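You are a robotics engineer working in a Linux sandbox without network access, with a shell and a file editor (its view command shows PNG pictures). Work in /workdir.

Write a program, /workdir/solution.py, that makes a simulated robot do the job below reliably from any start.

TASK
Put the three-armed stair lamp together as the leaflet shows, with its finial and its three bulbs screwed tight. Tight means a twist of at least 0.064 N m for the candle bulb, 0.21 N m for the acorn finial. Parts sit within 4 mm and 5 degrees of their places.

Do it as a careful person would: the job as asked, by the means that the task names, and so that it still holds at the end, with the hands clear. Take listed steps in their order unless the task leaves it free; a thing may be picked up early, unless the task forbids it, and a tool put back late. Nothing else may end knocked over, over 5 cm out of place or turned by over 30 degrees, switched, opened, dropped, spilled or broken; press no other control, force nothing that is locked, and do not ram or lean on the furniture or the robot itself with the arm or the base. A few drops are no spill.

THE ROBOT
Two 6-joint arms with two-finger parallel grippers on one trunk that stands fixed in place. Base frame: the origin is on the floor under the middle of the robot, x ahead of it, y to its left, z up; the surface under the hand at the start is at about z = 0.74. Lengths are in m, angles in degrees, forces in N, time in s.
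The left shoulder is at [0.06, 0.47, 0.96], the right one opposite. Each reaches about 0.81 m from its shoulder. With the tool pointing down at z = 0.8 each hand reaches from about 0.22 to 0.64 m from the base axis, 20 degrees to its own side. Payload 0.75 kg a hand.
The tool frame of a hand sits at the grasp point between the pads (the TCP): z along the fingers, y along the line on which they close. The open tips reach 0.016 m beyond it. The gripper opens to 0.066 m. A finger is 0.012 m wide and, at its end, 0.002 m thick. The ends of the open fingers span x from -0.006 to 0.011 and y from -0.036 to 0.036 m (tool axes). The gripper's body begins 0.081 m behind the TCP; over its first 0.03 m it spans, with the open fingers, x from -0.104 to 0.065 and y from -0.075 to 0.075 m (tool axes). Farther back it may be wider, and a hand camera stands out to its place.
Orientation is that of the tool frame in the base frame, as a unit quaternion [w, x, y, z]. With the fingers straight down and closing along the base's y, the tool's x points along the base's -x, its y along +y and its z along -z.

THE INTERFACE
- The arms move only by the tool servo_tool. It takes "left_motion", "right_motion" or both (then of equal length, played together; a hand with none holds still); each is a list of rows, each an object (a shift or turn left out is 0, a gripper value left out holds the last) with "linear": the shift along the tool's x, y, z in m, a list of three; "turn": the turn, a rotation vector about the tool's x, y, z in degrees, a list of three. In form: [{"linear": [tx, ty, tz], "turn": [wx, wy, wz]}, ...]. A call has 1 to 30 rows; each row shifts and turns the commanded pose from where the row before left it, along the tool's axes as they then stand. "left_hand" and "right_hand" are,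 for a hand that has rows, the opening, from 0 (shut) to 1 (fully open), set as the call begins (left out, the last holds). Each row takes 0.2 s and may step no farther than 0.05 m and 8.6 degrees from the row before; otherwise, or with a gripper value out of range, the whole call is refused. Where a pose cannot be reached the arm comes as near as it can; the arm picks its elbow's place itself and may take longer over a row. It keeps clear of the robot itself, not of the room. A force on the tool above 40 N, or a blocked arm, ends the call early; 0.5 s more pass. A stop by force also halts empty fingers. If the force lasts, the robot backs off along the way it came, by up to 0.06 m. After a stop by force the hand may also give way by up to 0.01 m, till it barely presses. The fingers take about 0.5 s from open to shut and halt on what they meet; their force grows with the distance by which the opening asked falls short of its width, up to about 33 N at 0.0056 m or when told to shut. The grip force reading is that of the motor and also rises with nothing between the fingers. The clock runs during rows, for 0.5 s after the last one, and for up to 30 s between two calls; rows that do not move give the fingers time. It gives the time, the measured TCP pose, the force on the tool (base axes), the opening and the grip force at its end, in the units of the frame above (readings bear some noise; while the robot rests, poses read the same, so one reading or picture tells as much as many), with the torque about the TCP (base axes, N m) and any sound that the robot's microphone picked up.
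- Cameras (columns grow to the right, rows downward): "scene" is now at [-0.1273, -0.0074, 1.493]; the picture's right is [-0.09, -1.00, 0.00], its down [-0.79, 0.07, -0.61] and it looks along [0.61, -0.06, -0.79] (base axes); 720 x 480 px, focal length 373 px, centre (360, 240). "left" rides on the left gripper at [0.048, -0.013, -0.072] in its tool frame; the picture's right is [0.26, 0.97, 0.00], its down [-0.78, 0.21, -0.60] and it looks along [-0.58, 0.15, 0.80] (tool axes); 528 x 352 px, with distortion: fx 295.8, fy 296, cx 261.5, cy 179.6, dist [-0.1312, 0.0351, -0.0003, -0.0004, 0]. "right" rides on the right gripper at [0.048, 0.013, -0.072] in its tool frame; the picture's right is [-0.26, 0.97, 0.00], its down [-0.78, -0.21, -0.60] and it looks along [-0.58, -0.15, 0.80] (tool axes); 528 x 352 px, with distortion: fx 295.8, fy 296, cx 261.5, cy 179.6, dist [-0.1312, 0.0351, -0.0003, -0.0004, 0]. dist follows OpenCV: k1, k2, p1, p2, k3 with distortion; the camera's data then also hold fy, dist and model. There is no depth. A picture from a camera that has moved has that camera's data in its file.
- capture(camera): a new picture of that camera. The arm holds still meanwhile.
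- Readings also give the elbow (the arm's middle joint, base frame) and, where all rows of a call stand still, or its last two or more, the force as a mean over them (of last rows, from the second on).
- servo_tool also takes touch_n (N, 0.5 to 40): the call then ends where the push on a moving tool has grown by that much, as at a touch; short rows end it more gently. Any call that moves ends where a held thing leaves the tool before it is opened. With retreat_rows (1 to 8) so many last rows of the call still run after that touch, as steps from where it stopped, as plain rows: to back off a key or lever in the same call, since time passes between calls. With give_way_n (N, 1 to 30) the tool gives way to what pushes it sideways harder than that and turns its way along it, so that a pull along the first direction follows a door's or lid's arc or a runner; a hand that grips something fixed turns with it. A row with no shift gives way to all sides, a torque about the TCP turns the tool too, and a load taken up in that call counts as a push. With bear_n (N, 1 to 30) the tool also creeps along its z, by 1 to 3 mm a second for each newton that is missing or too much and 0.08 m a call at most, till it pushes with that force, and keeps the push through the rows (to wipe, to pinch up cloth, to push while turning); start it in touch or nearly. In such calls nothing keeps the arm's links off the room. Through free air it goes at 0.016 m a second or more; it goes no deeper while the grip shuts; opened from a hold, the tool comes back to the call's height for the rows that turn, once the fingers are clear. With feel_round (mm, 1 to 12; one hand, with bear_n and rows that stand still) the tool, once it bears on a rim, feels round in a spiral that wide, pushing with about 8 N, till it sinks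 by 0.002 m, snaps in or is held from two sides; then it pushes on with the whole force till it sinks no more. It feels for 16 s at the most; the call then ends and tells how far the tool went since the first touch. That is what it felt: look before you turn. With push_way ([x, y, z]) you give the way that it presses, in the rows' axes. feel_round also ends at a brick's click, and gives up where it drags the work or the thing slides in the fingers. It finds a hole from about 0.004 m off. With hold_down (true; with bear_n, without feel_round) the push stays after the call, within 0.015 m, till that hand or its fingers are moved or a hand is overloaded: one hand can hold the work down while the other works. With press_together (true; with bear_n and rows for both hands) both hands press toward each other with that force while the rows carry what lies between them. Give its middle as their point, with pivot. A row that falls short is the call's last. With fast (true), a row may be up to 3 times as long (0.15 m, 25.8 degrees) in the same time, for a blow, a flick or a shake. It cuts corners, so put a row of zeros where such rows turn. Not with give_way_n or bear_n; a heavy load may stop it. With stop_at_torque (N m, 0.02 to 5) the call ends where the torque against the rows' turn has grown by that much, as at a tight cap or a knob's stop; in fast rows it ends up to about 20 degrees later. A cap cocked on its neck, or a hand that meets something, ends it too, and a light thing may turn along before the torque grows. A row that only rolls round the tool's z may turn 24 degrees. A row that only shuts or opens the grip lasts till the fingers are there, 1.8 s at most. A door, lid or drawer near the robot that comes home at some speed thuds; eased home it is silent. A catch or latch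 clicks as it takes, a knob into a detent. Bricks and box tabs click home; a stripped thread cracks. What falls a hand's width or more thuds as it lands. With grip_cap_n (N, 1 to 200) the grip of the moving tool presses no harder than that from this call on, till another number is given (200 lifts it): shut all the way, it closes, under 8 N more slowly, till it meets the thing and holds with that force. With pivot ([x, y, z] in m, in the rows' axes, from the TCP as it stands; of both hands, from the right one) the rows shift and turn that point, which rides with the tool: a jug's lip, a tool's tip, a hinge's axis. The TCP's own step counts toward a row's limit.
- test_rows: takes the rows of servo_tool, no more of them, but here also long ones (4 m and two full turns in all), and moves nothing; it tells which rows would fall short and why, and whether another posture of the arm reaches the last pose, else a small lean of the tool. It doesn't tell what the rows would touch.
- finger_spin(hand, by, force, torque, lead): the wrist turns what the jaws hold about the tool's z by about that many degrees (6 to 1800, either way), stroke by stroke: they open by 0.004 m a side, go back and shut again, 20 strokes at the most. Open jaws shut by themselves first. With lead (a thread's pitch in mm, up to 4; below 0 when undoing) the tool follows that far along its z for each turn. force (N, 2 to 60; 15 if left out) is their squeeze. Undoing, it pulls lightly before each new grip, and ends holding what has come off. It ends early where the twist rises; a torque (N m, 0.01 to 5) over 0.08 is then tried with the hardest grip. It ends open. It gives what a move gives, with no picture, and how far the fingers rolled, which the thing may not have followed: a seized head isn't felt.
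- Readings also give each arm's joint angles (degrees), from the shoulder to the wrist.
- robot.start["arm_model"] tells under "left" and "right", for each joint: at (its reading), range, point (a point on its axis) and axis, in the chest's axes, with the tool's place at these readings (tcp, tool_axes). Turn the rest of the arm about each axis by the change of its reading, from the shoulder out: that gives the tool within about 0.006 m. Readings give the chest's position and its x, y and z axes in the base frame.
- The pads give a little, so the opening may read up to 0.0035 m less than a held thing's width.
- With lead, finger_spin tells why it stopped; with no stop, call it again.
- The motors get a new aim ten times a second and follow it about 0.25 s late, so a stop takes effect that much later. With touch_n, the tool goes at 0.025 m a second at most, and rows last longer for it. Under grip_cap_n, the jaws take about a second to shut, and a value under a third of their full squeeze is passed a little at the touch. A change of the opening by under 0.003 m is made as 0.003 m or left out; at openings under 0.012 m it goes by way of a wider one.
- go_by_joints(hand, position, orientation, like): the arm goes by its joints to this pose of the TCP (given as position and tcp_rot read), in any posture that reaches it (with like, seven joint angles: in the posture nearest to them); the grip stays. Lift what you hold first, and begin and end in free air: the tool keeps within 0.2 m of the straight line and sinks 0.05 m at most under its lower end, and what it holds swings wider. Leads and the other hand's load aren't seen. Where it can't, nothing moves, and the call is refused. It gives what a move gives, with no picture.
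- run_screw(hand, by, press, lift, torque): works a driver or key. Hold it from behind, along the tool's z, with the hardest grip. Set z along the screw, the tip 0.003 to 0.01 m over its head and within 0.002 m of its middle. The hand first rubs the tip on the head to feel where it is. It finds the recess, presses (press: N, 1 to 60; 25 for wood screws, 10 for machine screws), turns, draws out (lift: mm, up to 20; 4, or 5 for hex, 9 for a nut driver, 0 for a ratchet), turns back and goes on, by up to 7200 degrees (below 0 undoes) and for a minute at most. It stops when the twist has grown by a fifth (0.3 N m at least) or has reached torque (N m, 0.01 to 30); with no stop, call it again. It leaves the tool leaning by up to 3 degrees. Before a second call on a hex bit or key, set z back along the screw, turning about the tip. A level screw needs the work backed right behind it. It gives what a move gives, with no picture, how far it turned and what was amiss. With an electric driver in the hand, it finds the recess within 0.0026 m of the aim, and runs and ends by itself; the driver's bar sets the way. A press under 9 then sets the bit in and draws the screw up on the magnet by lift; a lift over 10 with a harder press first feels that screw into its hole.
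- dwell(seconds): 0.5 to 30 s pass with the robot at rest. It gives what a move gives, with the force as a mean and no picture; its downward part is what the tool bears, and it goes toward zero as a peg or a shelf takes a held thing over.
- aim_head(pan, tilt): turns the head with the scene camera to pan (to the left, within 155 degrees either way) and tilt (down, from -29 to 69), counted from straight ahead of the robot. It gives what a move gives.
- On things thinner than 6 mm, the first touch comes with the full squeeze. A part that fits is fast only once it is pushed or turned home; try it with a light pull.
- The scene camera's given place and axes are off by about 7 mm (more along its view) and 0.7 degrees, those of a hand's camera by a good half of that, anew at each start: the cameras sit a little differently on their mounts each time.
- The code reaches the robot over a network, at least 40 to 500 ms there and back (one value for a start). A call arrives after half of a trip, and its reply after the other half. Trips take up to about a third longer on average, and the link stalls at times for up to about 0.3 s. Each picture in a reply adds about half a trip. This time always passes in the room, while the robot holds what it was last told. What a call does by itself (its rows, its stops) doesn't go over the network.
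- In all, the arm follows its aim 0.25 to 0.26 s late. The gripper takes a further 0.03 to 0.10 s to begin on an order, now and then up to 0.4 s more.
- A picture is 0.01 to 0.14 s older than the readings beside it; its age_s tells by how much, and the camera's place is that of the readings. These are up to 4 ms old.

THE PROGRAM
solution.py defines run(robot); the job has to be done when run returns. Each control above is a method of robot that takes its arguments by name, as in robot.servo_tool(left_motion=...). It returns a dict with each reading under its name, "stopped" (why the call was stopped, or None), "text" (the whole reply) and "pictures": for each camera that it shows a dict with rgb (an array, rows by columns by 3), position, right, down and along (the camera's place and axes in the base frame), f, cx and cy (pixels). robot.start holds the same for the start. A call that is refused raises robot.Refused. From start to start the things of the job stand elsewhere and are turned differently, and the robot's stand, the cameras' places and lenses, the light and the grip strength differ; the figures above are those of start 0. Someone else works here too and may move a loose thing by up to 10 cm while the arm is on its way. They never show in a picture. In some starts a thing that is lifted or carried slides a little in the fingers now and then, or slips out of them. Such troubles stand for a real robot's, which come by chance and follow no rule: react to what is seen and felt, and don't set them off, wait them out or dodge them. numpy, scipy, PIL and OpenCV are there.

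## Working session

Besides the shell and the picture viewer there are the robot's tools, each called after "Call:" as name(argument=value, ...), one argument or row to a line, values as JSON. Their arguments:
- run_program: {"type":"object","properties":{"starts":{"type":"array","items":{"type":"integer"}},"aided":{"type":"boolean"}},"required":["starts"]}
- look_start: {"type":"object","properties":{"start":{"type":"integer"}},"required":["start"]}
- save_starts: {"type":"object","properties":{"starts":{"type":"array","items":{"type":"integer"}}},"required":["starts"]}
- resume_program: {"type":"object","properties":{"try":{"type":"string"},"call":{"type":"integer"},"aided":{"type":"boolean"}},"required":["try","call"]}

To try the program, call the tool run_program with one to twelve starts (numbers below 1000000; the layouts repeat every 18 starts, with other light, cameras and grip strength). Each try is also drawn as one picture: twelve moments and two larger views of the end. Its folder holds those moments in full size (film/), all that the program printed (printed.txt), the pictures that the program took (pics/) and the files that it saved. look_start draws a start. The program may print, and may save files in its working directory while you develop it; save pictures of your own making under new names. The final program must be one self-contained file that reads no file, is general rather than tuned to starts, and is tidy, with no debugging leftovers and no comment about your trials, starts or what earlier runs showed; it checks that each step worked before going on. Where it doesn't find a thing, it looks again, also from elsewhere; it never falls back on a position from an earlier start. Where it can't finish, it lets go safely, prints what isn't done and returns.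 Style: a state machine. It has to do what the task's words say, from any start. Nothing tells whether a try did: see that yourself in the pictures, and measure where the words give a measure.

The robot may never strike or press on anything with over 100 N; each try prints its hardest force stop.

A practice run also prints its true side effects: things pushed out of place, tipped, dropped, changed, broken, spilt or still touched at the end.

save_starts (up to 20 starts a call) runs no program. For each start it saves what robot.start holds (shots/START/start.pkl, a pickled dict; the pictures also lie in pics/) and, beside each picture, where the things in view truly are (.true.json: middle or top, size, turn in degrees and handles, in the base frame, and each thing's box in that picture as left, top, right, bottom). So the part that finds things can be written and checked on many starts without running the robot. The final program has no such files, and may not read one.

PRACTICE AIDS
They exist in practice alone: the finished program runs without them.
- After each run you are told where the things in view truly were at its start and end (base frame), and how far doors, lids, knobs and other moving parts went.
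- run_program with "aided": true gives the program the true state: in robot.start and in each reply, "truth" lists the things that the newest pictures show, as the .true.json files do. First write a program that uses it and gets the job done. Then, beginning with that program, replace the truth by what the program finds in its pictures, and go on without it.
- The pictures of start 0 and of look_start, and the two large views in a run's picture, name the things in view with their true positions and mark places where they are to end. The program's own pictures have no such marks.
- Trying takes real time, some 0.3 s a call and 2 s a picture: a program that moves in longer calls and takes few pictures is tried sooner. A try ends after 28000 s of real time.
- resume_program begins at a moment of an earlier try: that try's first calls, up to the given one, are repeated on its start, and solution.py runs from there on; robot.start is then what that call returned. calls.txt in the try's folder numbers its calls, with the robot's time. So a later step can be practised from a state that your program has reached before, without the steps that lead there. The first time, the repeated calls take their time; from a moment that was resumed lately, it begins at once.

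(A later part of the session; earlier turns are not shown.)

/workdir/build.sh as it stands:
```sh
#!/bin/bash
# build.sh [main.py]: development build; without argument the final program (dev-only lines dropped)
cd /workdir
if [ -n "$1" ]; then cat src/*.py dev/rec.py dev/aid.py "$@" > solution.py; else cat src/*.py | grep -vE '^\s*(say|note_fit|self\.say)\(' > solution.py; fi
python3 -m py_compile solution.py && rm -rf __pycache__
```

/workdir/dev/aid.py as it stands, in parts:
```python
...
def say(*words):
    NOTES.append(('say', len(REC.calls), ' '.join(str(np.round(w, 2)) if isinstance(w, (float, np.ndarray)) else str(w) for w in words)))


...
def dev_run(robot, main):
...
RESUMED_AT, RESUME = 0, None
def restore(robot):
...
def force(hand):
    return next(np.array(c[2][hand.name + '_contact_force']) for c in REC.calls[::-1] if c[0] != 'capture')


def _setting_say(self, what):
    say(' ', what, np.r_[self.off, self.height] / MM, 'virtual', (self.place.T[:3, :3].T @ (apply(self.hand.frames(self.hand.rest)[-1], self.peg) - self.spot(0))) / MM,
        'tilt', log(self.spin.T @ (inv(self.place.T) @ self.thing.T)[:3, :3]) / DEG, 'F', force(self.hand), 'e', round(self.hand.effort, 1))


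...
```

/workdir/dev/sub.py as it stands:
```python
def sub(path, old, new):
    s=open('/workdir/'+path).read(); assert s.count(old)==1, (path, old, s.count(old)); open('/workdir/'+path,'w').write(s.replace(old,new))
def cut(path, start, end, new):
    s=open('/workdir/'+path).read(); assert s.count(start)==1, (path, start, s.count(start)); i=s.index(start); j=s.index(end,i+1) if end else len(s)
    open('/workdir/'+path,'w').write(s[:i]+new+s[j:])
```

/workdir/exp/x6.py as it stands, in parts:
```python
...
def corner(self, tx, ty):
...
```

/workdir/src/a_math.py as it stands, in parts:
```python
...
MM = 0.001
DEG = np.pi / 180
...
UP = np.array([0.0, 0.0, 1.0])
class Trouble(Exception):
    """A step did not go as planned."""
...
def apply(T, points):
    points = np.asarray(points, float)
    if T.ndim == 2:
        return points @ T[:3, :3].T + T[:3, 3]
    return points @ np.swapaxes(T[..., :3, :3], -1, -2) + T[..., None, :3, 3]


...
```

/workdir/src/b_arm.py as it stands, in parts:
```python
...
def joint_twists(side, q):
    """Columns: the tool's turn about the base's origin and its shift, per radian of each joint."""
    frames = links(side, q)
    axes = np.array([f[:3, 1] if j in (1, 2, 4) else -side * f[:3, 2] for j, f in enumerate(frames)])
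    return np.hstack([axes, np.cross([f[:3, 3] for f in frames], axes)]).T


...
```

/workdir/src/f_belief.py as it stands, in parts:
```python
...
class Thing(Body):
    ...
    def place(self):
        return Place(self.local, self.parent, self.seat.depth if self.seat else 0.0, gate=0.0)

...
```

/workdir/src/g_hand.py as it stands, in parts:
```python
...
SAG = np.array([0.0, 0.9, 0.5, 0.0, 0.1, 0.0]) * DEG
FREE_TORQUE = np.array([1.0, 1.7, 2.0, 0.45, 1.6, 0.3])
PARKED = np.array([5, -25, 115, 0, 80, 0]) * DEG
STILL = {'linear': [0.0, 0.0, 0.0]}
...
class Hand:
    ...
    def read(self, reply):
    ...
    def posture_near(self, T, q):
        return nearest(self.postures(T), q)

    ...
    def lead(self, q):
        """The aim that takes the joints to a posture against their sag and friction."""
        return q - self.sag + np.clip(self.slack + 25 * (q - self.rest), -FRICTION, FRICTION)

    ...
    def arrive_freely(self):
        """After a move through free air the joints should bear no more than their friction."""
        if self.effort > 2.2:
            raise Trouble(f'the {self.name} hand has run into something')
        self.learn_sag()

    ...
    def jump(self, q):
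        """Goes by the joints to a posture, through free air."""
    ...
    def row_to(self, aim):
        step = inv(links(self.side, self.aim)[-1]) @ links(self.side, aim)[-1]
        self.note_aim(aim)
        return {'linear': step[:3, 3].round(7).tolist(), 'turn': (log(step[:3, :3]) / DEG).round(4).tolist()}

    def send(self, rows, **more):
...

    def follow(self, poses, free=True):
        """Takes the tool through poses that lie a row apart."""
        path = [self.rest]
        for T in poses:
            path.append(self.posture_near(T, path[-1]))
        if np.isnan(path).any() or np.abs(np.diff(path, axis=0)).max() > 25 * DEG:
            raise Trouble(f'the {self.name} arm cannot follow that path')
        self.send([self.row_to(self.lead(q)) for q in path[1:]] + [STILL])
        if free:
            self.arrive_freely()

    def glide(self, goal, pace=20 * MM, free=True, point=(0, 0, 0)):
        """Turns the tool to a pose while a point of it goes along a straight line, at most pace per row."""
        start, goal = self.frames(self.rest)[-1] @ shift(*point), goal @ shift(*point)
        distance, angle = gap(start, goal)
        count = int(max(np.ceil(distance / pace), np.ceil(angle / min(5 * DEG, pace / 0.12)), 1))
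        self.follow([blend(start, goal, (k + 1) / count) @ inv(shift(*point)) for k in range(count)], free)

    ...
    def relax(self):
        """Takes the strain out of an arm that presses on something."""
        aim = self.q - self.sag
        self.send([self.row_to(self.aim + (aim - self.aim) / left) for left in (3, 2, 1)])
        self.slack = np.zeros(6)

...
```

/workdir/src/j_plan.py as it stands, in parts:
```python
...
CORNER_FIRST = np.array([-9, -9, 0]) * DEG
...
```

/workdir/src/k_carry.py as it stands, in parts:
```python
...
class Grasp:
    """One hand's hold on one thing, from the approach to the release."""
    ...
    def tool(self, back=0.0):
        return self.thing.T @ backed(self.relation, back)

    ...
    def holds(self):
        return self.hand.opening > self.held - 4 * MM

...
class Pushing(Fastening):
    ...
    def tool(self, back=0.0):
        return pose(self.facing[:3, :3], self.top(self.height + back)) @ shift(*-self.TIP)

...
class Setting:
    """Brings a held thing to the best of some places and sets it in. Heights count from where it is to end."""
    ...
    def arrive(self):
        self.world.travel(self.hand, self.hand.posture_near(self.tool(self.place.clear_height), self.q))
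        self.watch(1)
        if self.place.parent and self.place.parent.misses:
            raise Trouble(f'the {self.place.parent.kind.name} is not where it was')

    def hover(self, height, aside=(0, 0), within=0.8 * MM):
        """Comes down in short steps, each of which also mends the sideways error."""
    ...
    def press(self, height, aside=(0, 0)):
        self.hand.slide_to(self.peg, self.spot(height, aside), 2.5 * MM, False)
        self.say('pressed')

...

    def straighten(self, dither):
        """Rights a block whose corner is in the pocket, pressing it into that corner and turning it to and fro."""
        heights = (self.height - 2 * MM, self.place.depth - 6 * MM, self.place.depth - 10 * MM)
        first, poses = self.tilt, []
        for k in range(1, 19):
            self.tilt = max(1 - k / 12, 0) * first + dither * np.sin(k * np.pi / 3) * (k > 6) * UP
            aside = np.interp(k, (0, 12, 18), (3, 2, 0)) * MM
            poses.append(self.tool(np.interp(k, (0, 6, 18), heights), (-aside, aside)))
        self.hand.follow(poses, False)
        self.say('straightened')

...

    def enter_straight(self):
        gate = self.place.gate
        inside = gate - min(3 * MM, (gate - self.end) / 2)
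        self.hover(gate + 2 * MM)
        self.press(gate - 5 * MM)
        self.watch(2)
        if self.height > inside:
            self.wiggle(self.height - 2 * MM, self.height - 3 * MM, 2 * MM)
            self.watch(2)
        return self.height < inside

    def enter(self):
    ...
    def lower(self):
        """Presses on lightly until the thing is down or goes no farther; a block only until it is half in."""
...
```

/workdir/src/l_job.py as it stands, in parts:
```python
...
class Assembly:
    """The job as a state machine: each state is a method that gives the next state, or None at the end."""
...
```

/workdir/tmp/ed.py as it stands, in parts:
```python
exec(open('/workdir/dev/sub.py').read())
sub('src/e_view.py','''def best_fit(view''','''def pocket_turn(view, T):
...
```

View /workdir/tmp/a.png

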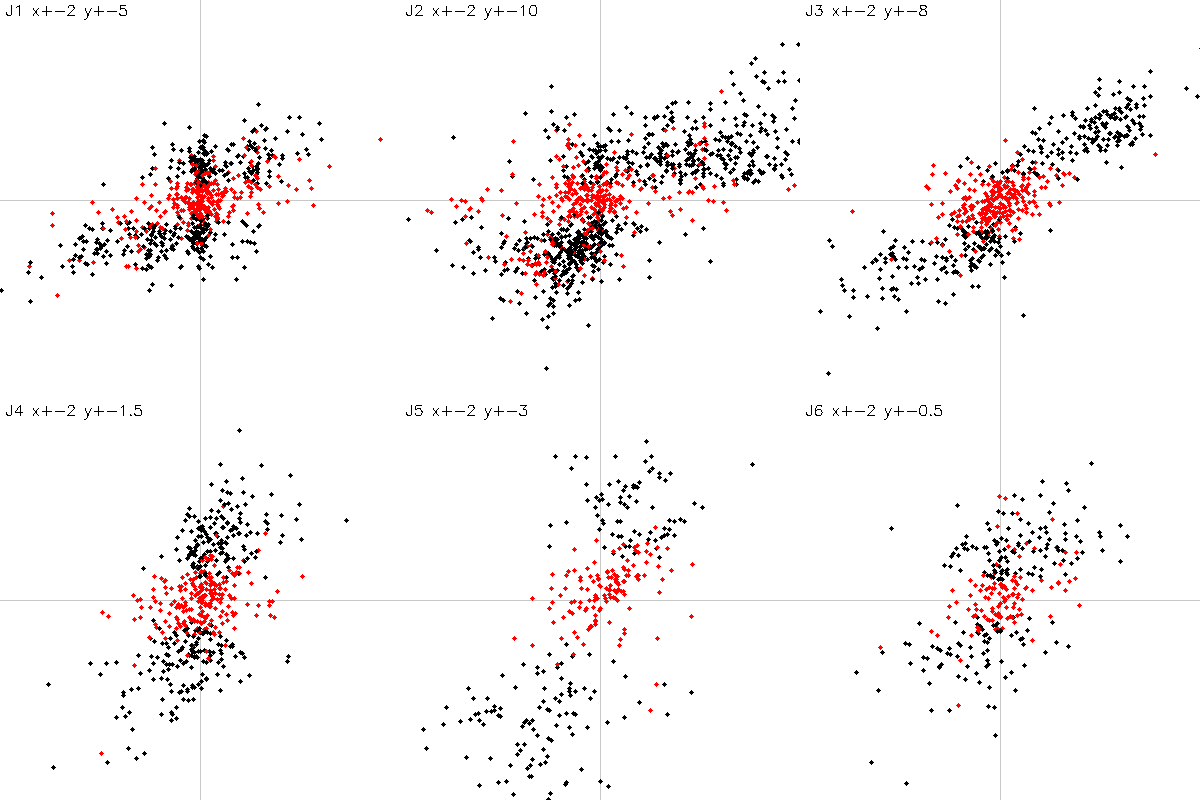

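```bash
cd /workdir && cat exp/x8.py dev/resume.sh dev/sub.py; ls runs/022_start68/ckpt* runs/022_start69/ckpt*; python3 dev/brief.py 022_start69 022_start59 022_start60 022_start62 022_start65| cut -c1-260
```

```text
Assembly.MOST_SETBACKS = 4


def arm_truth(s):
    tr = REC.calls[-1][2].get('truth', [])
    f = [t for t in tr if t['name'] == 'lamp foot']
    a = sorted((t for t in tr if t['name'] == 'lamp arm'), key=lambda t: norm(t['centre'] - s.thing.middle))[:1]
    if not (f and a):
        return ''
    mine = heading((inv(s.place.T) @ s.thing.T)[:3, 0]) / DEG
    return f"true z {a[0]['centre'][2] * 1e3 - 825:.0f} tilt {a[0]['tilt']} yaw {(round(a[0]['yaw'] - f[0]['yaw']) - 30) % 120 - 60} (believed {mine:.1f}, {lean(s.thing.T) / DEG:.1f})"


def entry(s, tilt, feedback, dither):
    depth, inside = s.place.depth, np.array([3, -3]) * MM
    s.tilt = first = np.array([-tilt, -tilt, 0]) * DEG
    s.hover(depth + 3 * MM, inside, 1.5 * MM)
    s.press(depth - 4 * MM, inside)
    if feedback:
        for sink, beyond in ((1.5, 1.2), (0.7, 1.7), (0.3, 2.0)):
            s.press(s.height - sink * MM, -beyond * inside)
            if s.off[0] < 1.6 * MM and s.off[1] > -1.6 * MM:
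                break
    else:
        s.press(depth - 5 * MM, -0.8 * inside)
    at = np.r_[s.off, s.height] / MM
    poses = []
    for k in range(1, 19):
        part = min(k / 12, 1)
        s.tilt = (1 - part) * first + dither * DEG * UP * np.sin(k * np.pi / 3) * (k > 6)
        aside = np.interp(k, (0, 12, 18), (3, 2, 0)) * MM
        poses.append(s.tool(np.interp(k, (0, 6, 18), (at[2] * MM - 2 * MM, depth - 6 * MM, depth - 10 * MM)), (-aside, aside)))
    s.hand.follow(poses, False)
    return at


def trials(self):
    s = self.setting = Setting(self.grasp, self.targets)
    if not (s.place.in_lamp and s.thing.held_firmly):
        s.arrive(); s.enter(); s.lower()
        return self.let_go
    s.arrive()
    ways = [(9, True, 1.5), (9, False, 0), (9, True, 0), (12, True, 1.5), (7, True, 1.5)] + [(9, True, 1.5)] * 4
    for k, way in enumerate(ways):
        at = None
        try:
            at = entry(s, *way)
        except Trouble as t:
            say('TR', t)
            if not self.grasp.holds(): raise
        ok = s.height < s.place.depth - 4 * MM
        say('TRIAL', way, ok, 'corner', at, 'end', np.r_[s.off, s.height] / MM, arm_truth(s))
        if ok and k >= 5:
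            break
        s.hand.relax()
        s.tilt = np.zeros(3)
        s.hand.glide(s.tool(s.place.depth + 12 * MM), 4 * MM, free=False)
        s.hand.jump(s.hand.posture_near(s.tool(s.place.depth + 16 * MM), s.hand.q))
    s.lower()
    say('LOWERED', s.height / MM, arm_truth(s), 'in hand', untwist(self.grasp.relation @ s.thing.local) / ([DEG] * 3 + [MM] * 3))
    return self.let_go


Assembly.set_down = trials
Assembly.STEPS = ('arm',)
Assembly.review = lambda self: None


def run(robot):
    dev_run(robot, lambda robot: (lambda job: job.run(job.get_ready))(Assembly(robot)))
#!/bin/bash
# resume.sh RUN CALL : append that checkpoint to the dev solution.py
python3 - "$1" "$2" <<'P'
import sys,glob,base64,zlib
d=glob.glob(f'/workdir/runs/*{sys.argv[1]}')[-1]
b=base64.b64encode(zlib.compress(open(f'{d}/ckpt_{sys.argv[2]}.pkl','rb').read())).decode()
open('/workdir/solution.py','a').write(f'\nRESUMED_AT, RESUME = {sys.argv[2]}, "{b}"\n')
P
def sub(path, old, new):
    s=open('/workdir/'+path).read(); assert s.count(old)==1, (path, old, s.count(old)); open('/workdir/'+path,'w').write(s.replace(old,new))
def cut(path, start, end, new):
    s=open('/workdir/'+path).read(); assert s.count(start)==1, (path, start, s.count(start)); i=s.index(start); j=s.index(end,i+1) if end else len(s)
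    open('/workdir/'+path,'w').write(s[:i]+new+s[j:])
runs/022_start68/ckpt_105.pkl
runs/022_start68/ckpt_263.pkl
runs/022_start68/ckpt_299.pkl
runs/022_start68/ckpt_321.pkl
runs/022_start68/ckpt_370.pkl
runs/022_start68/ckpt_386.pkl
runs/022_start68/ckpt_415.pkl
runs/022_start68/ckpt_429.pkl
runs/022_start68/ckpt_463.pkl
runs/022_start68/ckpt_474.pkl
runs/022_start68/ckpt_489.pkl
runs/022_start68/ckpt_53.pkl
runs/022_start68/ckpt_530.pkl
runs/022_start68/ckpt_569.pkl
runs/022_start68/ckpt_605.pkl
runs/022_start68/ckpt_623.pkl
runs/022_start68/ckpt_650.pkl
runs/022_start68/ckpt_80.pkl
runs/022_start68/ckpt_800.pkl
runs/022_start68/ckpt_832.pkl
runs/022_start69/ckpt_116.pkl
runs/022_start69/ckpt_144.pkl
runs/022_start69/ckpt_178.pkl
runs/022_start69/ckpt_204.pkl
runs/022_start69/ckpt_241.pkl
runs/022_start69/ckpt_258.pkl
runs/022_start69/ckpt_290.pkl
runs/022_start69/ckpt_310.pkl
runs/022_start69/ckpt_336.pkl
runs/022_start69/ckpt_395.pkl
runs/022_start69/ckpt_414.pkl
runs/022_start69/ckpt_422.pkl
runs/022_start69/ckpt_55.pkl
runs/022_start69/ckpt_83.pkl

== 022_start69 517
55 site [320. 90.] cost 18.77 False ['shade', 'arm', 'cover', 'finial']
55 shade 5 r p0 y60 c0.0 ->None(480,-140) c0.0 relT  lean 0/0
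83 site [320. 90.] cost 13.28 False ['arm', 'cover', 'finial']
83 cover 10 l p-15 y315 c0.07 ->None(285,370) c0.08 relT  lean 0/0
116 site [320. 90.] cost 10.81 False ['arm', 'finial']
116 finial 15 r p-90 y180 c1.13 ->None(313,-187) c0.41 relT  lean 90/90
144 site [320. 90.] cost 8.32 False ['arm']
144 arm 8 l p-75 y315 c8.19 ->None(587,434) c0.82 relT  lean 56/57
178 site [320. 90.] cost 5.76 False []
178 foot 3 r p30 y90 c0.59 relT  lean 0/0
204 site [315.3 91.22] cost 10.96 True []
204 arm 7 l p-35 y0 c0.41 ->foot(216,46) c1.69 relT [0.16 0.16 -0.48] lean 2/2
241 arm 7 l p10 y180 c0.44 push [1.6 -0.23 1.86]
258 arm 9 l p-35 y0 c0.96 ->foot(326,199) c2.17 relT [2.18 -0.59 5.97] lean 3/3
290 arm 9 l p10 y180 c0.38 push [1.11 -2.39 1.5 ]
310 arm 8 l p-52 y285 c0.06 ->None(358,546) c0.2 relT  lean 56/57
336 arm 8 l p5 y180 c4.22 ->arm holder(483,263) c2.35 relF [-0.77 -0.47 3.54] lean 1/47
395 arm 8 l p-25 y0 c1.44 !!407 the left hand was stopped: stopped in row 6 (left hand): the h
414 arm 8 l p-30 y0 c4.22 !!418 the arm is not where it was
422 arm 8 l p-30 y0 c5.16 ->foot(404,27) c7.56 !!488 the arm does not find its way in !!493 the left arm cannot follow that path !!494 the left arm cannot follow that path !!495 the left arm cannot follow that path !!496 the left arm cannot follow that path !!
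== 022_start59 835
56 site [340. 140.] cost 15.18 False ['arm', 'cover']
56 cover 10 r p30 y60 c0.31 ->None(525,-65) c0.31 relT  lean 0/0
87 site [340. 140.] cost 9.7 False ['arm']
87 arm 8 l p5 y180 c0.03 ->arm holder(525,352) c0.6 relT [-0.28 2.72 3.06] lean 2/4
134 site [340. 140.] cost 7.19 False []
134 foot 3 l p-30 y180 c0.51 relT  lean 0/0
162 site [339.31 140.97] cost 1.88 True ['bulb']
162 bulb 11 r p-90 y180 c0.71 ->None(386,-129) c0.43 relT  lean 89/86
193 site [338.94 141.14] cost 1.89 True []
193 arm 7 l p25 y180 c0.58 ->foot(238,182) c1.64 !!217 the arm does not show in the fingers as it should ->foot(238,182) c2.56 !!232 the arm does not show in the fingers as it should ->None(348,467) c2.34 !!242 the arm does not show in the fingers as it should
270 site [339.17 141.34] cost 1.9 True []
270 arm 8 l p25 y180 c0.9 ->foot(238,182) c1.32 relF [-0.08 1.69 11.12] lean 0/2
313 arm 8 l p10 y180 c0.37 push [2.16 -1.78 1.68]
328 arm 9 l p20 y180 c1.12 ->foot(426,207) c2.82 relF [-0.75 0.5 12.66] lean 1/2
364 arm 9 l p10 y180 c0.45 push [3.19 -1.17 1.38]
381 arm 7 l p-75 y285 c0.36 ->None(393,28) c1.59 relF  lean 56/57
418 arm 7 l p-45 y270 c0.31 ->None(393,28) c0.57 relT  lean 56/57
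450 arm 7 l p20 y180 c6.92 ->foot(355,33) c5.28 relF [-0.62 -0.29 13.02] lean 0/2
511 arm 7 l p15 y180 c0.79 push [0.7 -1.26 1.35]
528 cover 10 r p38 y45 c0.7 ->foot(339,142) c1.07 relT [0.37 0.34 1.17] lean 0/0
577 column 14 l p0 y345 c0.0 ->foot(339,141) c0.0 relT [0.04 0.52 1.32] lean 0/0
619 finial 15 r p90 y0 c0.34 ->None(287,-67) c0.41 relT  lean 90/90
648 finial 15 r p52 y0 c1.0 ->foot(339,142) c1.41 relT [-0.38 0.49 8.76] lean 1/0
684 finial 15 l p0 y45 c0.17 tw [0.3 0.24 0.2 0.18] tw [-0. 0.03 0.07 0.13] !!775 the left hand has run into something
778 finial 15 l p0 y30 c0.29 tw [0.27 0.04 0.06 0.12] tw [0.28 0.03 0.11 0.25] tw [-0.01 0.16 0.22 0.19] !!830 the left hand was stopped: stopped in row 5 (left hand): the h
== 022_start60 569
49 site [330. 90.] cost 16.32 False ['cover', 'bulb', 'finial']
49 cover 10 l p0 y330 c0.0 ->None(375,340) c0.0 relT  lean 0/0
79 site [330. 90.] cost 10.83 False ['bulb', 'finial']
79 finial 15 l p0 y345 c0.14 !!89 the finial does not show in the fingers as it should ->None(300,325) c0.2 relT  lean 17/90
107 site [330. 90.] cost 8.32 False ['bulb']
107 bulb 11 r p-90 y180 c0.58 ->None(382,-455) c0.4 relT  lean 86/86
138 site [330. 90.] cost 5.82 False []
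138 foot 3 r p30 y60 c0.3 relT  lean 0/0
176 site [329.1 92.55] cost 0.77 True []
176 arm 7 l p25 y180 c0.22 ->foot(300,197) c1.53 relF [-0.41 0.1 10.41] lean 0/2
217 arm 7 l p10 y180 c0.36 push [1.32 -2.46 1.47]
235 arm 9 l p25 y180 c1.19 ->foot(253,14) c1.31 relF [-0.51 0.22 9.68] lean 0/2
286 arm 9 l p10 y180 c0.46 push [2.37 -2.41 1.78]
303 arm 8 l p-60 y60 c0.3 ->None(447,7) c0.35 relT  lean 56/57
332 arm 8 l p20 y180 c5.71 !!341 the left hand has run into something
344 arm 8 l p10 y180 c4.94 ->arm holder(542,298) c2.87 relT [1.48 0.74 0.88] lean 3/3
376 arm 8 l p20 y180 c1.05 ->foot(435,65) c2.51 relT [0.2 1.77 9.38] lean 1/2
405 arm 8 l p10 y180 c0.74 push [-0.21 0.55 1.55]
420 cover 10 l p-15 y315 c0.07 ->foot(328,94) c0.44 relT [-0.08 -0.41 0.91] lean 1/0
464 column 14 l p0 y345 c0.0 ->foot(328,95) c0.0 relT [0.76 -0.06 0.72] lean 0/0
505 finial 15 l p8 y285 c0.7 !!513 the left hand has run into something
516 finial 15 l p22 y0 c1.21 !!528 the finial does not show in the fingers as it should ->foot(328,95) c0.41 !!535 the finial does not show in the fingers as it should ->None(525,130) c1.1 !!541 the finial does not show in the fingers as it should ->None(297,3
== 022_start62 1462
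55 site [330. 110.] cost 9.97 False ['bulb']
55 bulb 13 r p-82 y180 c0.77 ->None(536,-84) c0.5 relT  lean 89/86
85 site [330. 110.] cost 4.48 False []
85 foot 3 l p-30 y255 c0.43 !!92 the foot is not where it was
101 site [340. 110.] cost 7.47 False []
101 foot 3 l p30 y15 c0.79 relT  lean 0/0
123 site [340.93 112.41] cost -0.14 True []
123 arm 8 l p-35 y0 c0.96 ->foot(262,37) c1.88 relT [0.86 0.17 -1.87] lean 1/2
156 arm 8 l p10 y180 c0.47 push [0.65 -1.75 1.68]
176 arm 7 l p-30 y0 c0.86 ->foot(445,81) c2.24 relT [1.44 0.22 -3.23] lean 1/2
219 arm 7 l p10 y180 c0.56 push [2.8 -2.76 2.22]
237 arm 9 l p-60 y285 c0.16 ->None(484,263) c0.06 relT  lean 56/57
267 arm 9 l p-52 y270 c0.01 ->None(484,263) c0.01 relT  lean 56/57
294 arm 9 l p-52 y270 c0.01 ->None(484,263) c0.01 relT  lean 56/57
321 arm 9 l p20 y180 c6.59 ->foot(316,218) c3.54 relT [0.91 0.47 8.09] lean 3/2
381 arm 9 l p10 y180 c0.36 push [1.56 -2.84 1.26]
399 cover 10 l p0 y315 c0.0 ->foot(341,112) c0.69 relT [0.4 -0.33 0.75] lean 0/0
441 column 14 l p0 y0 c0.0 ->foot(343,112) c0.0 relT [0.71 -0.62 1.07] lean 1/0
478 finial 15 r p52 y0 c0.81 ->foot(342,112) c1.42 relT [-0.33 -0.53 8.83] lean 1/0
528 finial 15 l p0 y105 c0.18 tw [0.05 0.07 0.09 0.13] tw [0.29 0.25 0.03 0.12] tw [0.23 0.05 0.19 0.13] tw [0.04 0.13 0.24 0.13] tw [0.2 0.04 0.09 0.23] tw [0.25 0.23 0.11 0.07] tw [0.24 0.24 0.18 0.16] tw [0.22 0.05 0.11 0.28] tw [-0. 0.14 0.13 0.03] tw [0.2
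758 finial 15 l p0 y90 c0.64 tw [0.21 0.05 0.11 0.27] tw [0.24 0.02 0.16 0.26] tw [0.21 0.05 0.1 0.19] tw [0.01 0.05 0.05 0.05] tw [0.24 0.05 0.1 0.17] tw [0.06 0.03 0.11 0.07] tw [0.02 0.07 0.04 0.05] !!852 the left hand has run into something
855 finial 15 l p0 y105 c0.4 tw [0.07 0.03 0.04 0.09] !!886 the left hand was stopped: stopped in row 2 (left hand): the h
889 finial 15 l p0 y120 c0.28 tw [-0.01 0.01 0.06 0.05] tw [0.12 0.1 0.19 0.06] tw [0.26 0.14 0.09 0.02] tw [0.05 0.06 0.07 0.08] tw [0.31 0.2 0.17 0.12] tw [0.31 0.18 0.18 0.09] tw [0.27 0.14 0.17 0.09] tw [0.3 0.2 0.17 0.08] tw [0.3 0.32 0.24 0.11] tw [0.3 0
1128 finial 15 l p-22 y15 c0.26 !!1139 the left hand was stopped: stopped in row 7 (left hand): the h
1145 finial 15 l p0 y105 c0.52 tw [0.23 0.25 0.17 0.12] tw [0.28 0.26 0.15 0.06] tw [0.29 0.25 0.2 0.06] tw [0.25 0.2 0.09 0.13] tw [0.25 0.08 0.12 0.26] tw [0.26 0.2 0.14 0.09] tw [0.24 0.22 0.08 0.08] tw [0.26 0.06 0.1 0.23] tw [0.21 0.03 0.17 0.18] tw [0.25
1295 finial 15 l p0 y105 c0.37 tw [0.2 0.21 0.13 0.05] tw [0.2 0.23 0.16 0.01] tw [0.32 0.28 0.19 0.06] tw [0.3 0.22 0.1 0.21] tw [0.31 0.23 0.21 0.08] tw [0.27 0.21 0.12 0.09] tw [0.25 0.04 0.11 0.17] tw [0.21 0.18 0.14 0.03] tw [0.28 0.24 0.15 0.06] tw [0.26
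== 022_start65 165
52 site [340. 120.] cost 24.67 False ['cover', 'bulb', 'bulb', 'column']
52 column 14 r p15 y60 c0.08 ->None(540,-110) c0.07 relT  lean 0/0
80 site [340. 120.] cost 19.15 False ['cover', 'bulb', 'bulb']
80 cover 10 l p0 y330 c0.0 ->None(330,415) c0.0 relT  lean 0/0
109 site [340. 120.] cost 16.66 False ['bulb', 'bulb']
109 bulb 11 r p-105 y180 c1.56 ->None(341,-264) c0.85 relT  lean 87/86
139 site [340. 120.] cost 16.66 False ['bulb'] !!139 there is no way to move the bulb
144 site [340. 120.] cost 16.66 False ['bulb'] !!144 there is no way to move the bulb
147 site [340. 120.] cost 16.65 False ['bulb'] !!147 there is no way to move the bulb
150 site [340. 120.] cost 16.66 False ['bulb'] !!150 there is no way to move the bulb
153 site [340. 120.] cost 16.66 False ['bulb'] !!153 there is no way to move the bulb
156 site [340. 120.] cost 16.66 False ['bulb'] !!156 there is no way to move the bulb
159 site [340. 120.] cost 16.66 False ['bulb'] !!159 there is no way to move the bulb
162 site [340. 120.] cost 16.66 False ['bulb'] !!162 there is no way to move the bulb
```

```bash
cd /workdir && cat > tmp/p1.py <<'E'
exec(open('/workdir/dev/sub.py').read())
sub('src/g_hand.py','''FREE_TORQUE =''','''STIFFNESS = np.array([1.5, 5.5, 4.0, 1.2, 2.0, 0.25]) / DEG
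FREE_TORQUE =''')
cut('src/g_hand.py','    def follow(self, poses, free=True):','    def glide(','''    def give(self, point, force):
        """How far the joints have to be aimed beyond their posture for a point of the tool to push with a force."""
        return np.r_[np.cross(apply(self.T, point), force), force] @ joint_twists(self.side, self.q) / STIFFNESS

    def follow(self, poses, free=True, gives=0):
        """Takes the tool through poses that lie a row apart."""
        path = [self.rest]
        for T in poses:
            path.append(self.posture_near(T, path[-1]))
        if np.isnan(path).any() or np.abs(np.diff(path, axis=0)).max() > 25 * DEG:
            raise Trouble(f'the {self.name} arm cannot follow that path')
        self.send([self.row_to(self.lead(q)) for q in np.array(path[1:]) + gives] + [STILL])
        if free:
            self.arrive_freely()

''')
cut('src/k_carry.py','    def straighten(self, dither):','    def enter_straight','''    def bear(self, poses, forces):
        """Goes through poses while the peg pushes with forces that are given along the place's axes."""
        self.hand.follow(poses, False, [self.hand.give(self.peg, self.place.T[:3, :3] @ force) for force in forces])
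        self.say('borne')

    def straighten(self, push, dither):
        """Rights a block whose corner is in the pocket, pressing it into that corner and turning it to and fro."""
        first, height, aside, poses, forces = self.tilt, self.height, self.off, [], []
        for k in range(1, 19):
            self.tilt = max(1 - k / 12, 0) * first + dither * np.sin(k * np.pi / 3) * (k > 6) * UP
            poses.append(self.tool(height - np.interp(k, (0, 6, 18), (0, 1, 5)) * MM, aside))
            sideways = push * np.interp(k, (0, 12, 18), (1, 0.7, 0))
            forces.append((-sideways, sideways, -np.interp(k, (0, 18), (3, 6))))
        self.bear(poses, forces)

    def enter_corner_first(self, attempt, push=4.0, tilt=1.0):
        """A square block finds its pocket tilted: one corner dips in and is drawn into the pocket's corner."""
        depth, inside = self.place.depth, np.array([3, -3]) * MM
        self.tilt = CORNER_FIRST * tilt
        self.hover(depth + 3 * MM, inside, 1.5 * MM)
        self.press(depth - 3.5 * MM, inside)
        parts = np.linspace(0.25, 1, 4)
        self.bear([self.tool(self.height, (1 - part) * self.off) for part in parts],
                  [(-0.5 * push * part, 0.5 * push * part, -3) for part in parts])
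        shares = 0.5 + 0.5 * np.array([1, 1, 0, -1, -1, 0, 1, 1, 0, -1, -1, 0])
        self.bear([self.tool(self.height, self.off)] * len(shares),
                  [(-1.5 * push * share, 1.5 * push * (1 - share), -3) for share in shares])
        self.straighten(push, min(attempt, 1.5) * DEG)
        return self.height < depth - 4 * MM

''')
sub('dev/aid.py',"'F', force(self.hand), 'e'","'F', self.place.T[:3, :3].T @ force(self.hand), 'e'")
E
python3 tmp/p1.py
cat > exp/x9.py <<'E'


Assembly.MOST_SETBACKS = 3
WAYS = [(0, 4, 1), (0, 6, 1), (1, 4, 1), (0, 2.5, 1), (0, 4, 1.3), (0, 4, 1), (0, 4, 1), (1, 4, 1), (2, 4, 1), (2, 6, 1)]
LEAST = 5


def trials(self):
    s = self.setting = Setting(self.grasp, self.targets)
    if not (s.place.in_lamp and s.thing.held_firmly):
        s.arrive(); s.enter(); s.lower()
        return self.let_go
    s.arrive()
    for k, way in enumerate(WAYS):
        ok = False
        try:
            ok = s.enter_corner_first(*way)
        except Trouble as t:
            say('TR', t)
            if not self.grasp.holds(): raise
        say('TRIAL', way, ok, 'end', np.r_[s.off, s.height] / MM)
        if ok and k >= LEAST:
            break
        s.hand.relax()
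        s.tilt = np.zeros(3)
        s.hand.glide(s.tool(s.place.depth + 12 * MM), 4 * MM, free=False)
        s.hand.jump(s.hand.posture_near(s.tool(s.place.depth + 16 * MM), s.hand.q))
    s.lower()
    say('LOWERED', s.height / MM)
    if ONLY_ONE:
        return None
    return self.let_go


def watch(self, pivot, *more):
    try:
        _watch(self, pivot, *more)
    except Trouble:
        if not self.thing.held_firmly: raise


_watch, Grasp.watch = Grasp.watch, watch
Assembly.set_down = trials
Assembly.STEPS = ('arm',)
Assembly.review = lambda self: None
Assembly.finish = lambda self: None


def main(robot):
    global ONLY_ONE
    ONLY_ONE = bool(RESUME)
    job = restore(robot) if RESUME else Assembly(robot)
    job.run(job.choose_job if RESUME else job.get_ready)


def run(robot):
    dev_run(robot, main)
E
./build.sh exp/x9.py && bash dev/resume.sh 022_start68 105; tail -5 runs/022_start68/calls.txt | cut -c1-150; sed -n '103,107p' runs/022_start68/calls.txt | cut -c1-150
```

```text
830 1383.0 s servo_tool
831 1383.4 s capture
832 1385.1 s dwell
833 1387.0 s go_by_joints
834 1388.8 s go_by_joints
103 187.1 s servo_tool
104 189.1 s servo_tool
105 189.4 s capture
106 194.7 s go_by_joints
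107 196.3 s go_by_joints
```

Call:
resume_program(
  try="022_start68",
  call=105,
  aided=true,
)

```text
start 68: the program ran to its end; ended at 385 s after 103 calls; force stops 0; side effects: lamp foot is still touched; lamp arm0 is still touched; picture: runs/023_start68/film.png
truly, at the start (base frame, m): lamp foot middle [0.476, -0.004, 0.834], turned 156.0 degrees; lamp arm middle [0.522, 0.422, 0.771], turned 166.0 degrees; fluted shade middle [0.524, -0.15, 0.78], turned -123.0 degrees; lamp arm middle [0.514, 0.291, 0.785], turned -3.0 degrees; fluted shade middle [0.523, -0.308, 0.78], turned -3.0 degrees; lamp arm middle [0.519, 0.201, 0.765], turned 133.0 degrees; fluted shade middle [0.346, -0.181, 0.78], turned -178.0 degrees; hub cover middle [0.348, 0.252, 0.754], turned 81.0 degrees; turned column middle [0.329, 0.427, 0.77], turned 95.0 degrees; candle bulb middle [0.72, -0.294, 0.753], turned -75.0 degrees; candle bulb middle [0.315, 0.061, 0.753], turned -146.0 degrees; candle bulb middle [0.333, -0.331, 0.753], turned 114.0 degrees; acorn finial middle [0.585, -0.228, 0.754], turned -31.0 degrees; arm holder middle [0.509, 0.291, 0.757], turned -93.0 degrees; bulb holder middle [0.44, -0.25, 0.75], turned -90.0 degrees; leaflet middle [0.701, 0.022, 0.873], turned -90.0 degrees
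truly, at the end (base frame, m): lamp foot middle [0.32, 0.047, 0.834], turned 143.0 degrees; lamp arm middle [0.291, 0.115, 0.835], turned 113.0 degrees; fluted shade middle [0.524, -0.15, 0.78], turned -123.0 degrees; lamp arm middle [0.514, 0.291, 0.785], turned -3.0 degrees; fluted shade middle [0.523, -0.308, 0.78], turned -3.0 degrees; fluted shade middle [0.346, -0.181, 0.78], turned -178.0 degrees; hub cover middle [0.348, 0.252, 0.754], turned 81.0 degrees; turned column middle [0.329, 0.427, 0.77], turned 95.0 degrees; candle bulb middle [0.72, -0.294, 0.753], turned -75.0 degrees; candle bulb middle [0.301, 0.35, 0.753], turned 56.0 degrees; candle bulb middle [0.333, -0.331, 0.753], turned 114.0 degrees; acorn finial middle [0.585, -0.228, 0.754], turned -31.0 degrees; arm holder middle [0.509, 0.291, 0.757], turned -93.0 degrees; bulb holder middle [0.44, -0.25, 0.75], turned -90.0 degrees; leaflet middle [0.701, 0.022, 0.873], turned -90.0 degrees
```

```bash
cd /workdir && python3 dev/lg.py 023_start68 | grep -E 'TRIAL|borne|pressed|hover|TR|LOW' | cut -c1-170
```

```text
26   hover [ 3.07 -3.33 23.62] virtual [ 3.07 -3.34 23.62] tilt [-8.8  -9.31 -0.29] F [ 2.83  0.73 -1.7 ] e 0.7
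27   pressed [-0.16 -3.48 21.11] virtual [ 3.01 -2.99 17.29] tilt [-8.97 -8.64 -0.37] F [1.25 0.11 6.7 ] e 1.8
28   borne [-0.03 -1.97 20.33] virtual [-0.43  7.04 18.98] tilt [-8.78 -8.93  0.45] F [ 1.96 -3.26 -4.5 ] e 1.7
29   borne [-0.26 -2.2  20.42] virtual [-1.95  8.45 18.88] tilt [-8.82 -8.83  0.36] F [ 3.43 -3.14 -2.7 ] e 1.7
30   borne [ 0.56  0.84 11.12] virtual [ 4.91 -1.    8.29] tilt [-0.06 -0.47 -0.53] F [-2.91  0.83  0.3 ] e 0.7
30 TRIAL (0, 4, 1) True end [ 0.56  0.84 11.12]
40   hover [ 3.54 -3.47 23.33] virtual [ 3.53 -3.47 23.33] tilt [-9.   -8.51  0.32] F [ 3.39  0.26 -0.2 ] e 0.6
41   pressed [-0.06 -2.94 19.94] virtual [ 3.01 -3.   17.3 ] tilt [-9.1  -7.69  0.37] F [0.45 0.02 4.8 ] e 1.3
42   borne [ 0.52 -0.97 20.29] virtual [-1.84 10.38 18.49] tilt [-8.45 -8.84  0.76] F [ 5.68 -3.24 -3.5 ] e 1.9
43   borne [-0.19 -0.36 20.67] virtual [-3.47 14.51 19.87] tilt [-8.44 -8.81  0.5 ] F [ 6.45 -3.47 -4.  ] e 2.1
44   borne [-2.6   3.38 13.66] virtual [4.96 0.78 8.6 ] tilt [ 0.07  0.06 -0.47] F [-3.83  1.24 -0.1 ] e 0.9
44 TRIAL (0, 6, 1) True end [-2.6   3.38 13.66]
53   hover [ 4.32 -2.86 24.34] virtual [ 4.22 -2.89 24.36] tilt [-9.17 -7.95 -0.45] F [-0.98  0.76 -0.9 ] e 0.5
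54   pressed [ 2.45 -3.1  19.62] virtual [ 2.94 -3.02 17.3 ] tilt [-9.26 -7.7  -0.68] F [2.72 1.52 5.71] e 1.4
55   borne [ 1.32 -1.33 19.5 ] virtual [-0.45  6.96 17.51] tilt [-8.77 -9.35  0.78] F [ 7.65 -1.93  4.03] e 1.4
56   borne [ 0.17 -1.71 19.49] virtual [-0.65  9.06 18.1 ] tilt [-8.61 -9.02  0.53] F [ 1.21 -2.49 -2.  ] e 1.3
57   borne [ 0.23  0.37 11.12] virtual [ 5.22 -0.67  7.43] tilt [ 0.31 -0.49 -0.3 ] F [-1.87  1.24  4.19] e 1.3
57 TRIAL (1, 4, 1) True end [ 0.23  0.37 11.12]
68   hover [ 2.43 -2.78 23.65] virtual [ 2.32 -2.81 23.66] tilt [-8.85 -8.32  0.46] F [3.3  0.3  0.22] e 0.5
69   pressed [ 1.03 -2.39 20.46] virtual [ 2.93 -3.03 17.29] tilt [-8.83 -7.54  0.26] F [-0.26 -0.1   0.2 ] e 0.1
70   borne [ 1.87 -1.62 19.52] virtual [ 0.62  4.42 17.81] tilt [-9.12 -9.17  0.36] F [ 5.3  -1.34  1.32] e 1.0
71   borne [ 0.8  -2.   19.87] virtual [ 1.49  4.94 17.36] tilt [-9.02 -8.79  0.25] F [ 0.41 -1.59 -3.1 ] e 0.8
72   borne [ 0.67  0.26 11.56] virtual [ 5.88 -0.95  7.71] tilt [-0.39 -0.02 -0.64] F [-4.81  0.25  0.68] e 1.1
72 TRIAL (0, 2.5, 1) True end [ 0.67  0.26 11.56]
81   hover [ 5.44 -5.02 28.33] virtual [ 2.87 -3.05 30.09] tilt [-11.17 -12.27   0.79] F [ 9.62 -3.67  2.64] e 2.5
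82   pressed [ 0.46 -6.18 19.84] virtual [ 2.95 -3.03 17.28] tilt [-11.25 -10.97   0.28] F [ 0.86 -4.44  8.4 ] e 2.2
83   borne [ 0.19 -6.06 19.72] virtual [-0.58  7.19 17.67] tilt [-11.26 -11.76   1.14] F [ 4.02 -7.77  0.21] e 4.1
84   borne [-0.28 -6.32 19.81] virtual [-1.98  4.66 18.2 ] tilt [-11.56 -11.72   0.31] F [ 4.66 -5.31  0.21] e 2.9
85   borne [-2.1   1.78 11.32] virtual [ 4.61 -5.12  7.69] tilt [-0.06 -0.27 -1.1 ] F [-1.23 -1.01  6.89] e 2.0
85 TRIAL (0, 4, 1.3) True end [-2.1   1.78 11.32]
96   hover [ 3.82 -3.02 23.28] virtual [ 3.72 -3.05 23.29] tilt [-9.14 -9.65 -0.23] F [-2.63 -0.84 -1.61] e 0.3
97   pressed [ 2.02 -2.91 19.25] virtual [ 2.93 -2.99 17.29] tilt [-9.25 -8.76 -0.32] F [0.41 0.25 4.3 ] e 1.2
98   borne [ 1.35 -1.46 18.87] virtual [-0.55  7.1  17.11] tilt [-8.97 -9.13  0.59] F [ 4.28 -2.68  3.32] e 1.6
99   borne [ 0.49 -1.53 19.13] virtual [-0.69  9.06 17.43] tilt [-8.84 -8.82  0.2 ] F [ 1.18 -2.88 -2.4 ] e 1.5
100   borne [ 0.49  0.76 11.05] virtual [ 5.52 -0.45  6.96] tilt [ 0.03 -0.3  -0.63] F [-4.33  0.83  4.48] e 1.6
100 TRIAL (0, 4, 1) True end [ 0.49  0.76 11.05]
101   pressed [ 0.86  0.66 10.62] virtual [-0.03 -0.02  8.99] tilt [-0.03 -1.9  -0.36] F [3.61 0.86 1.22] e 0.4
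103 LOWERED 11.18
```

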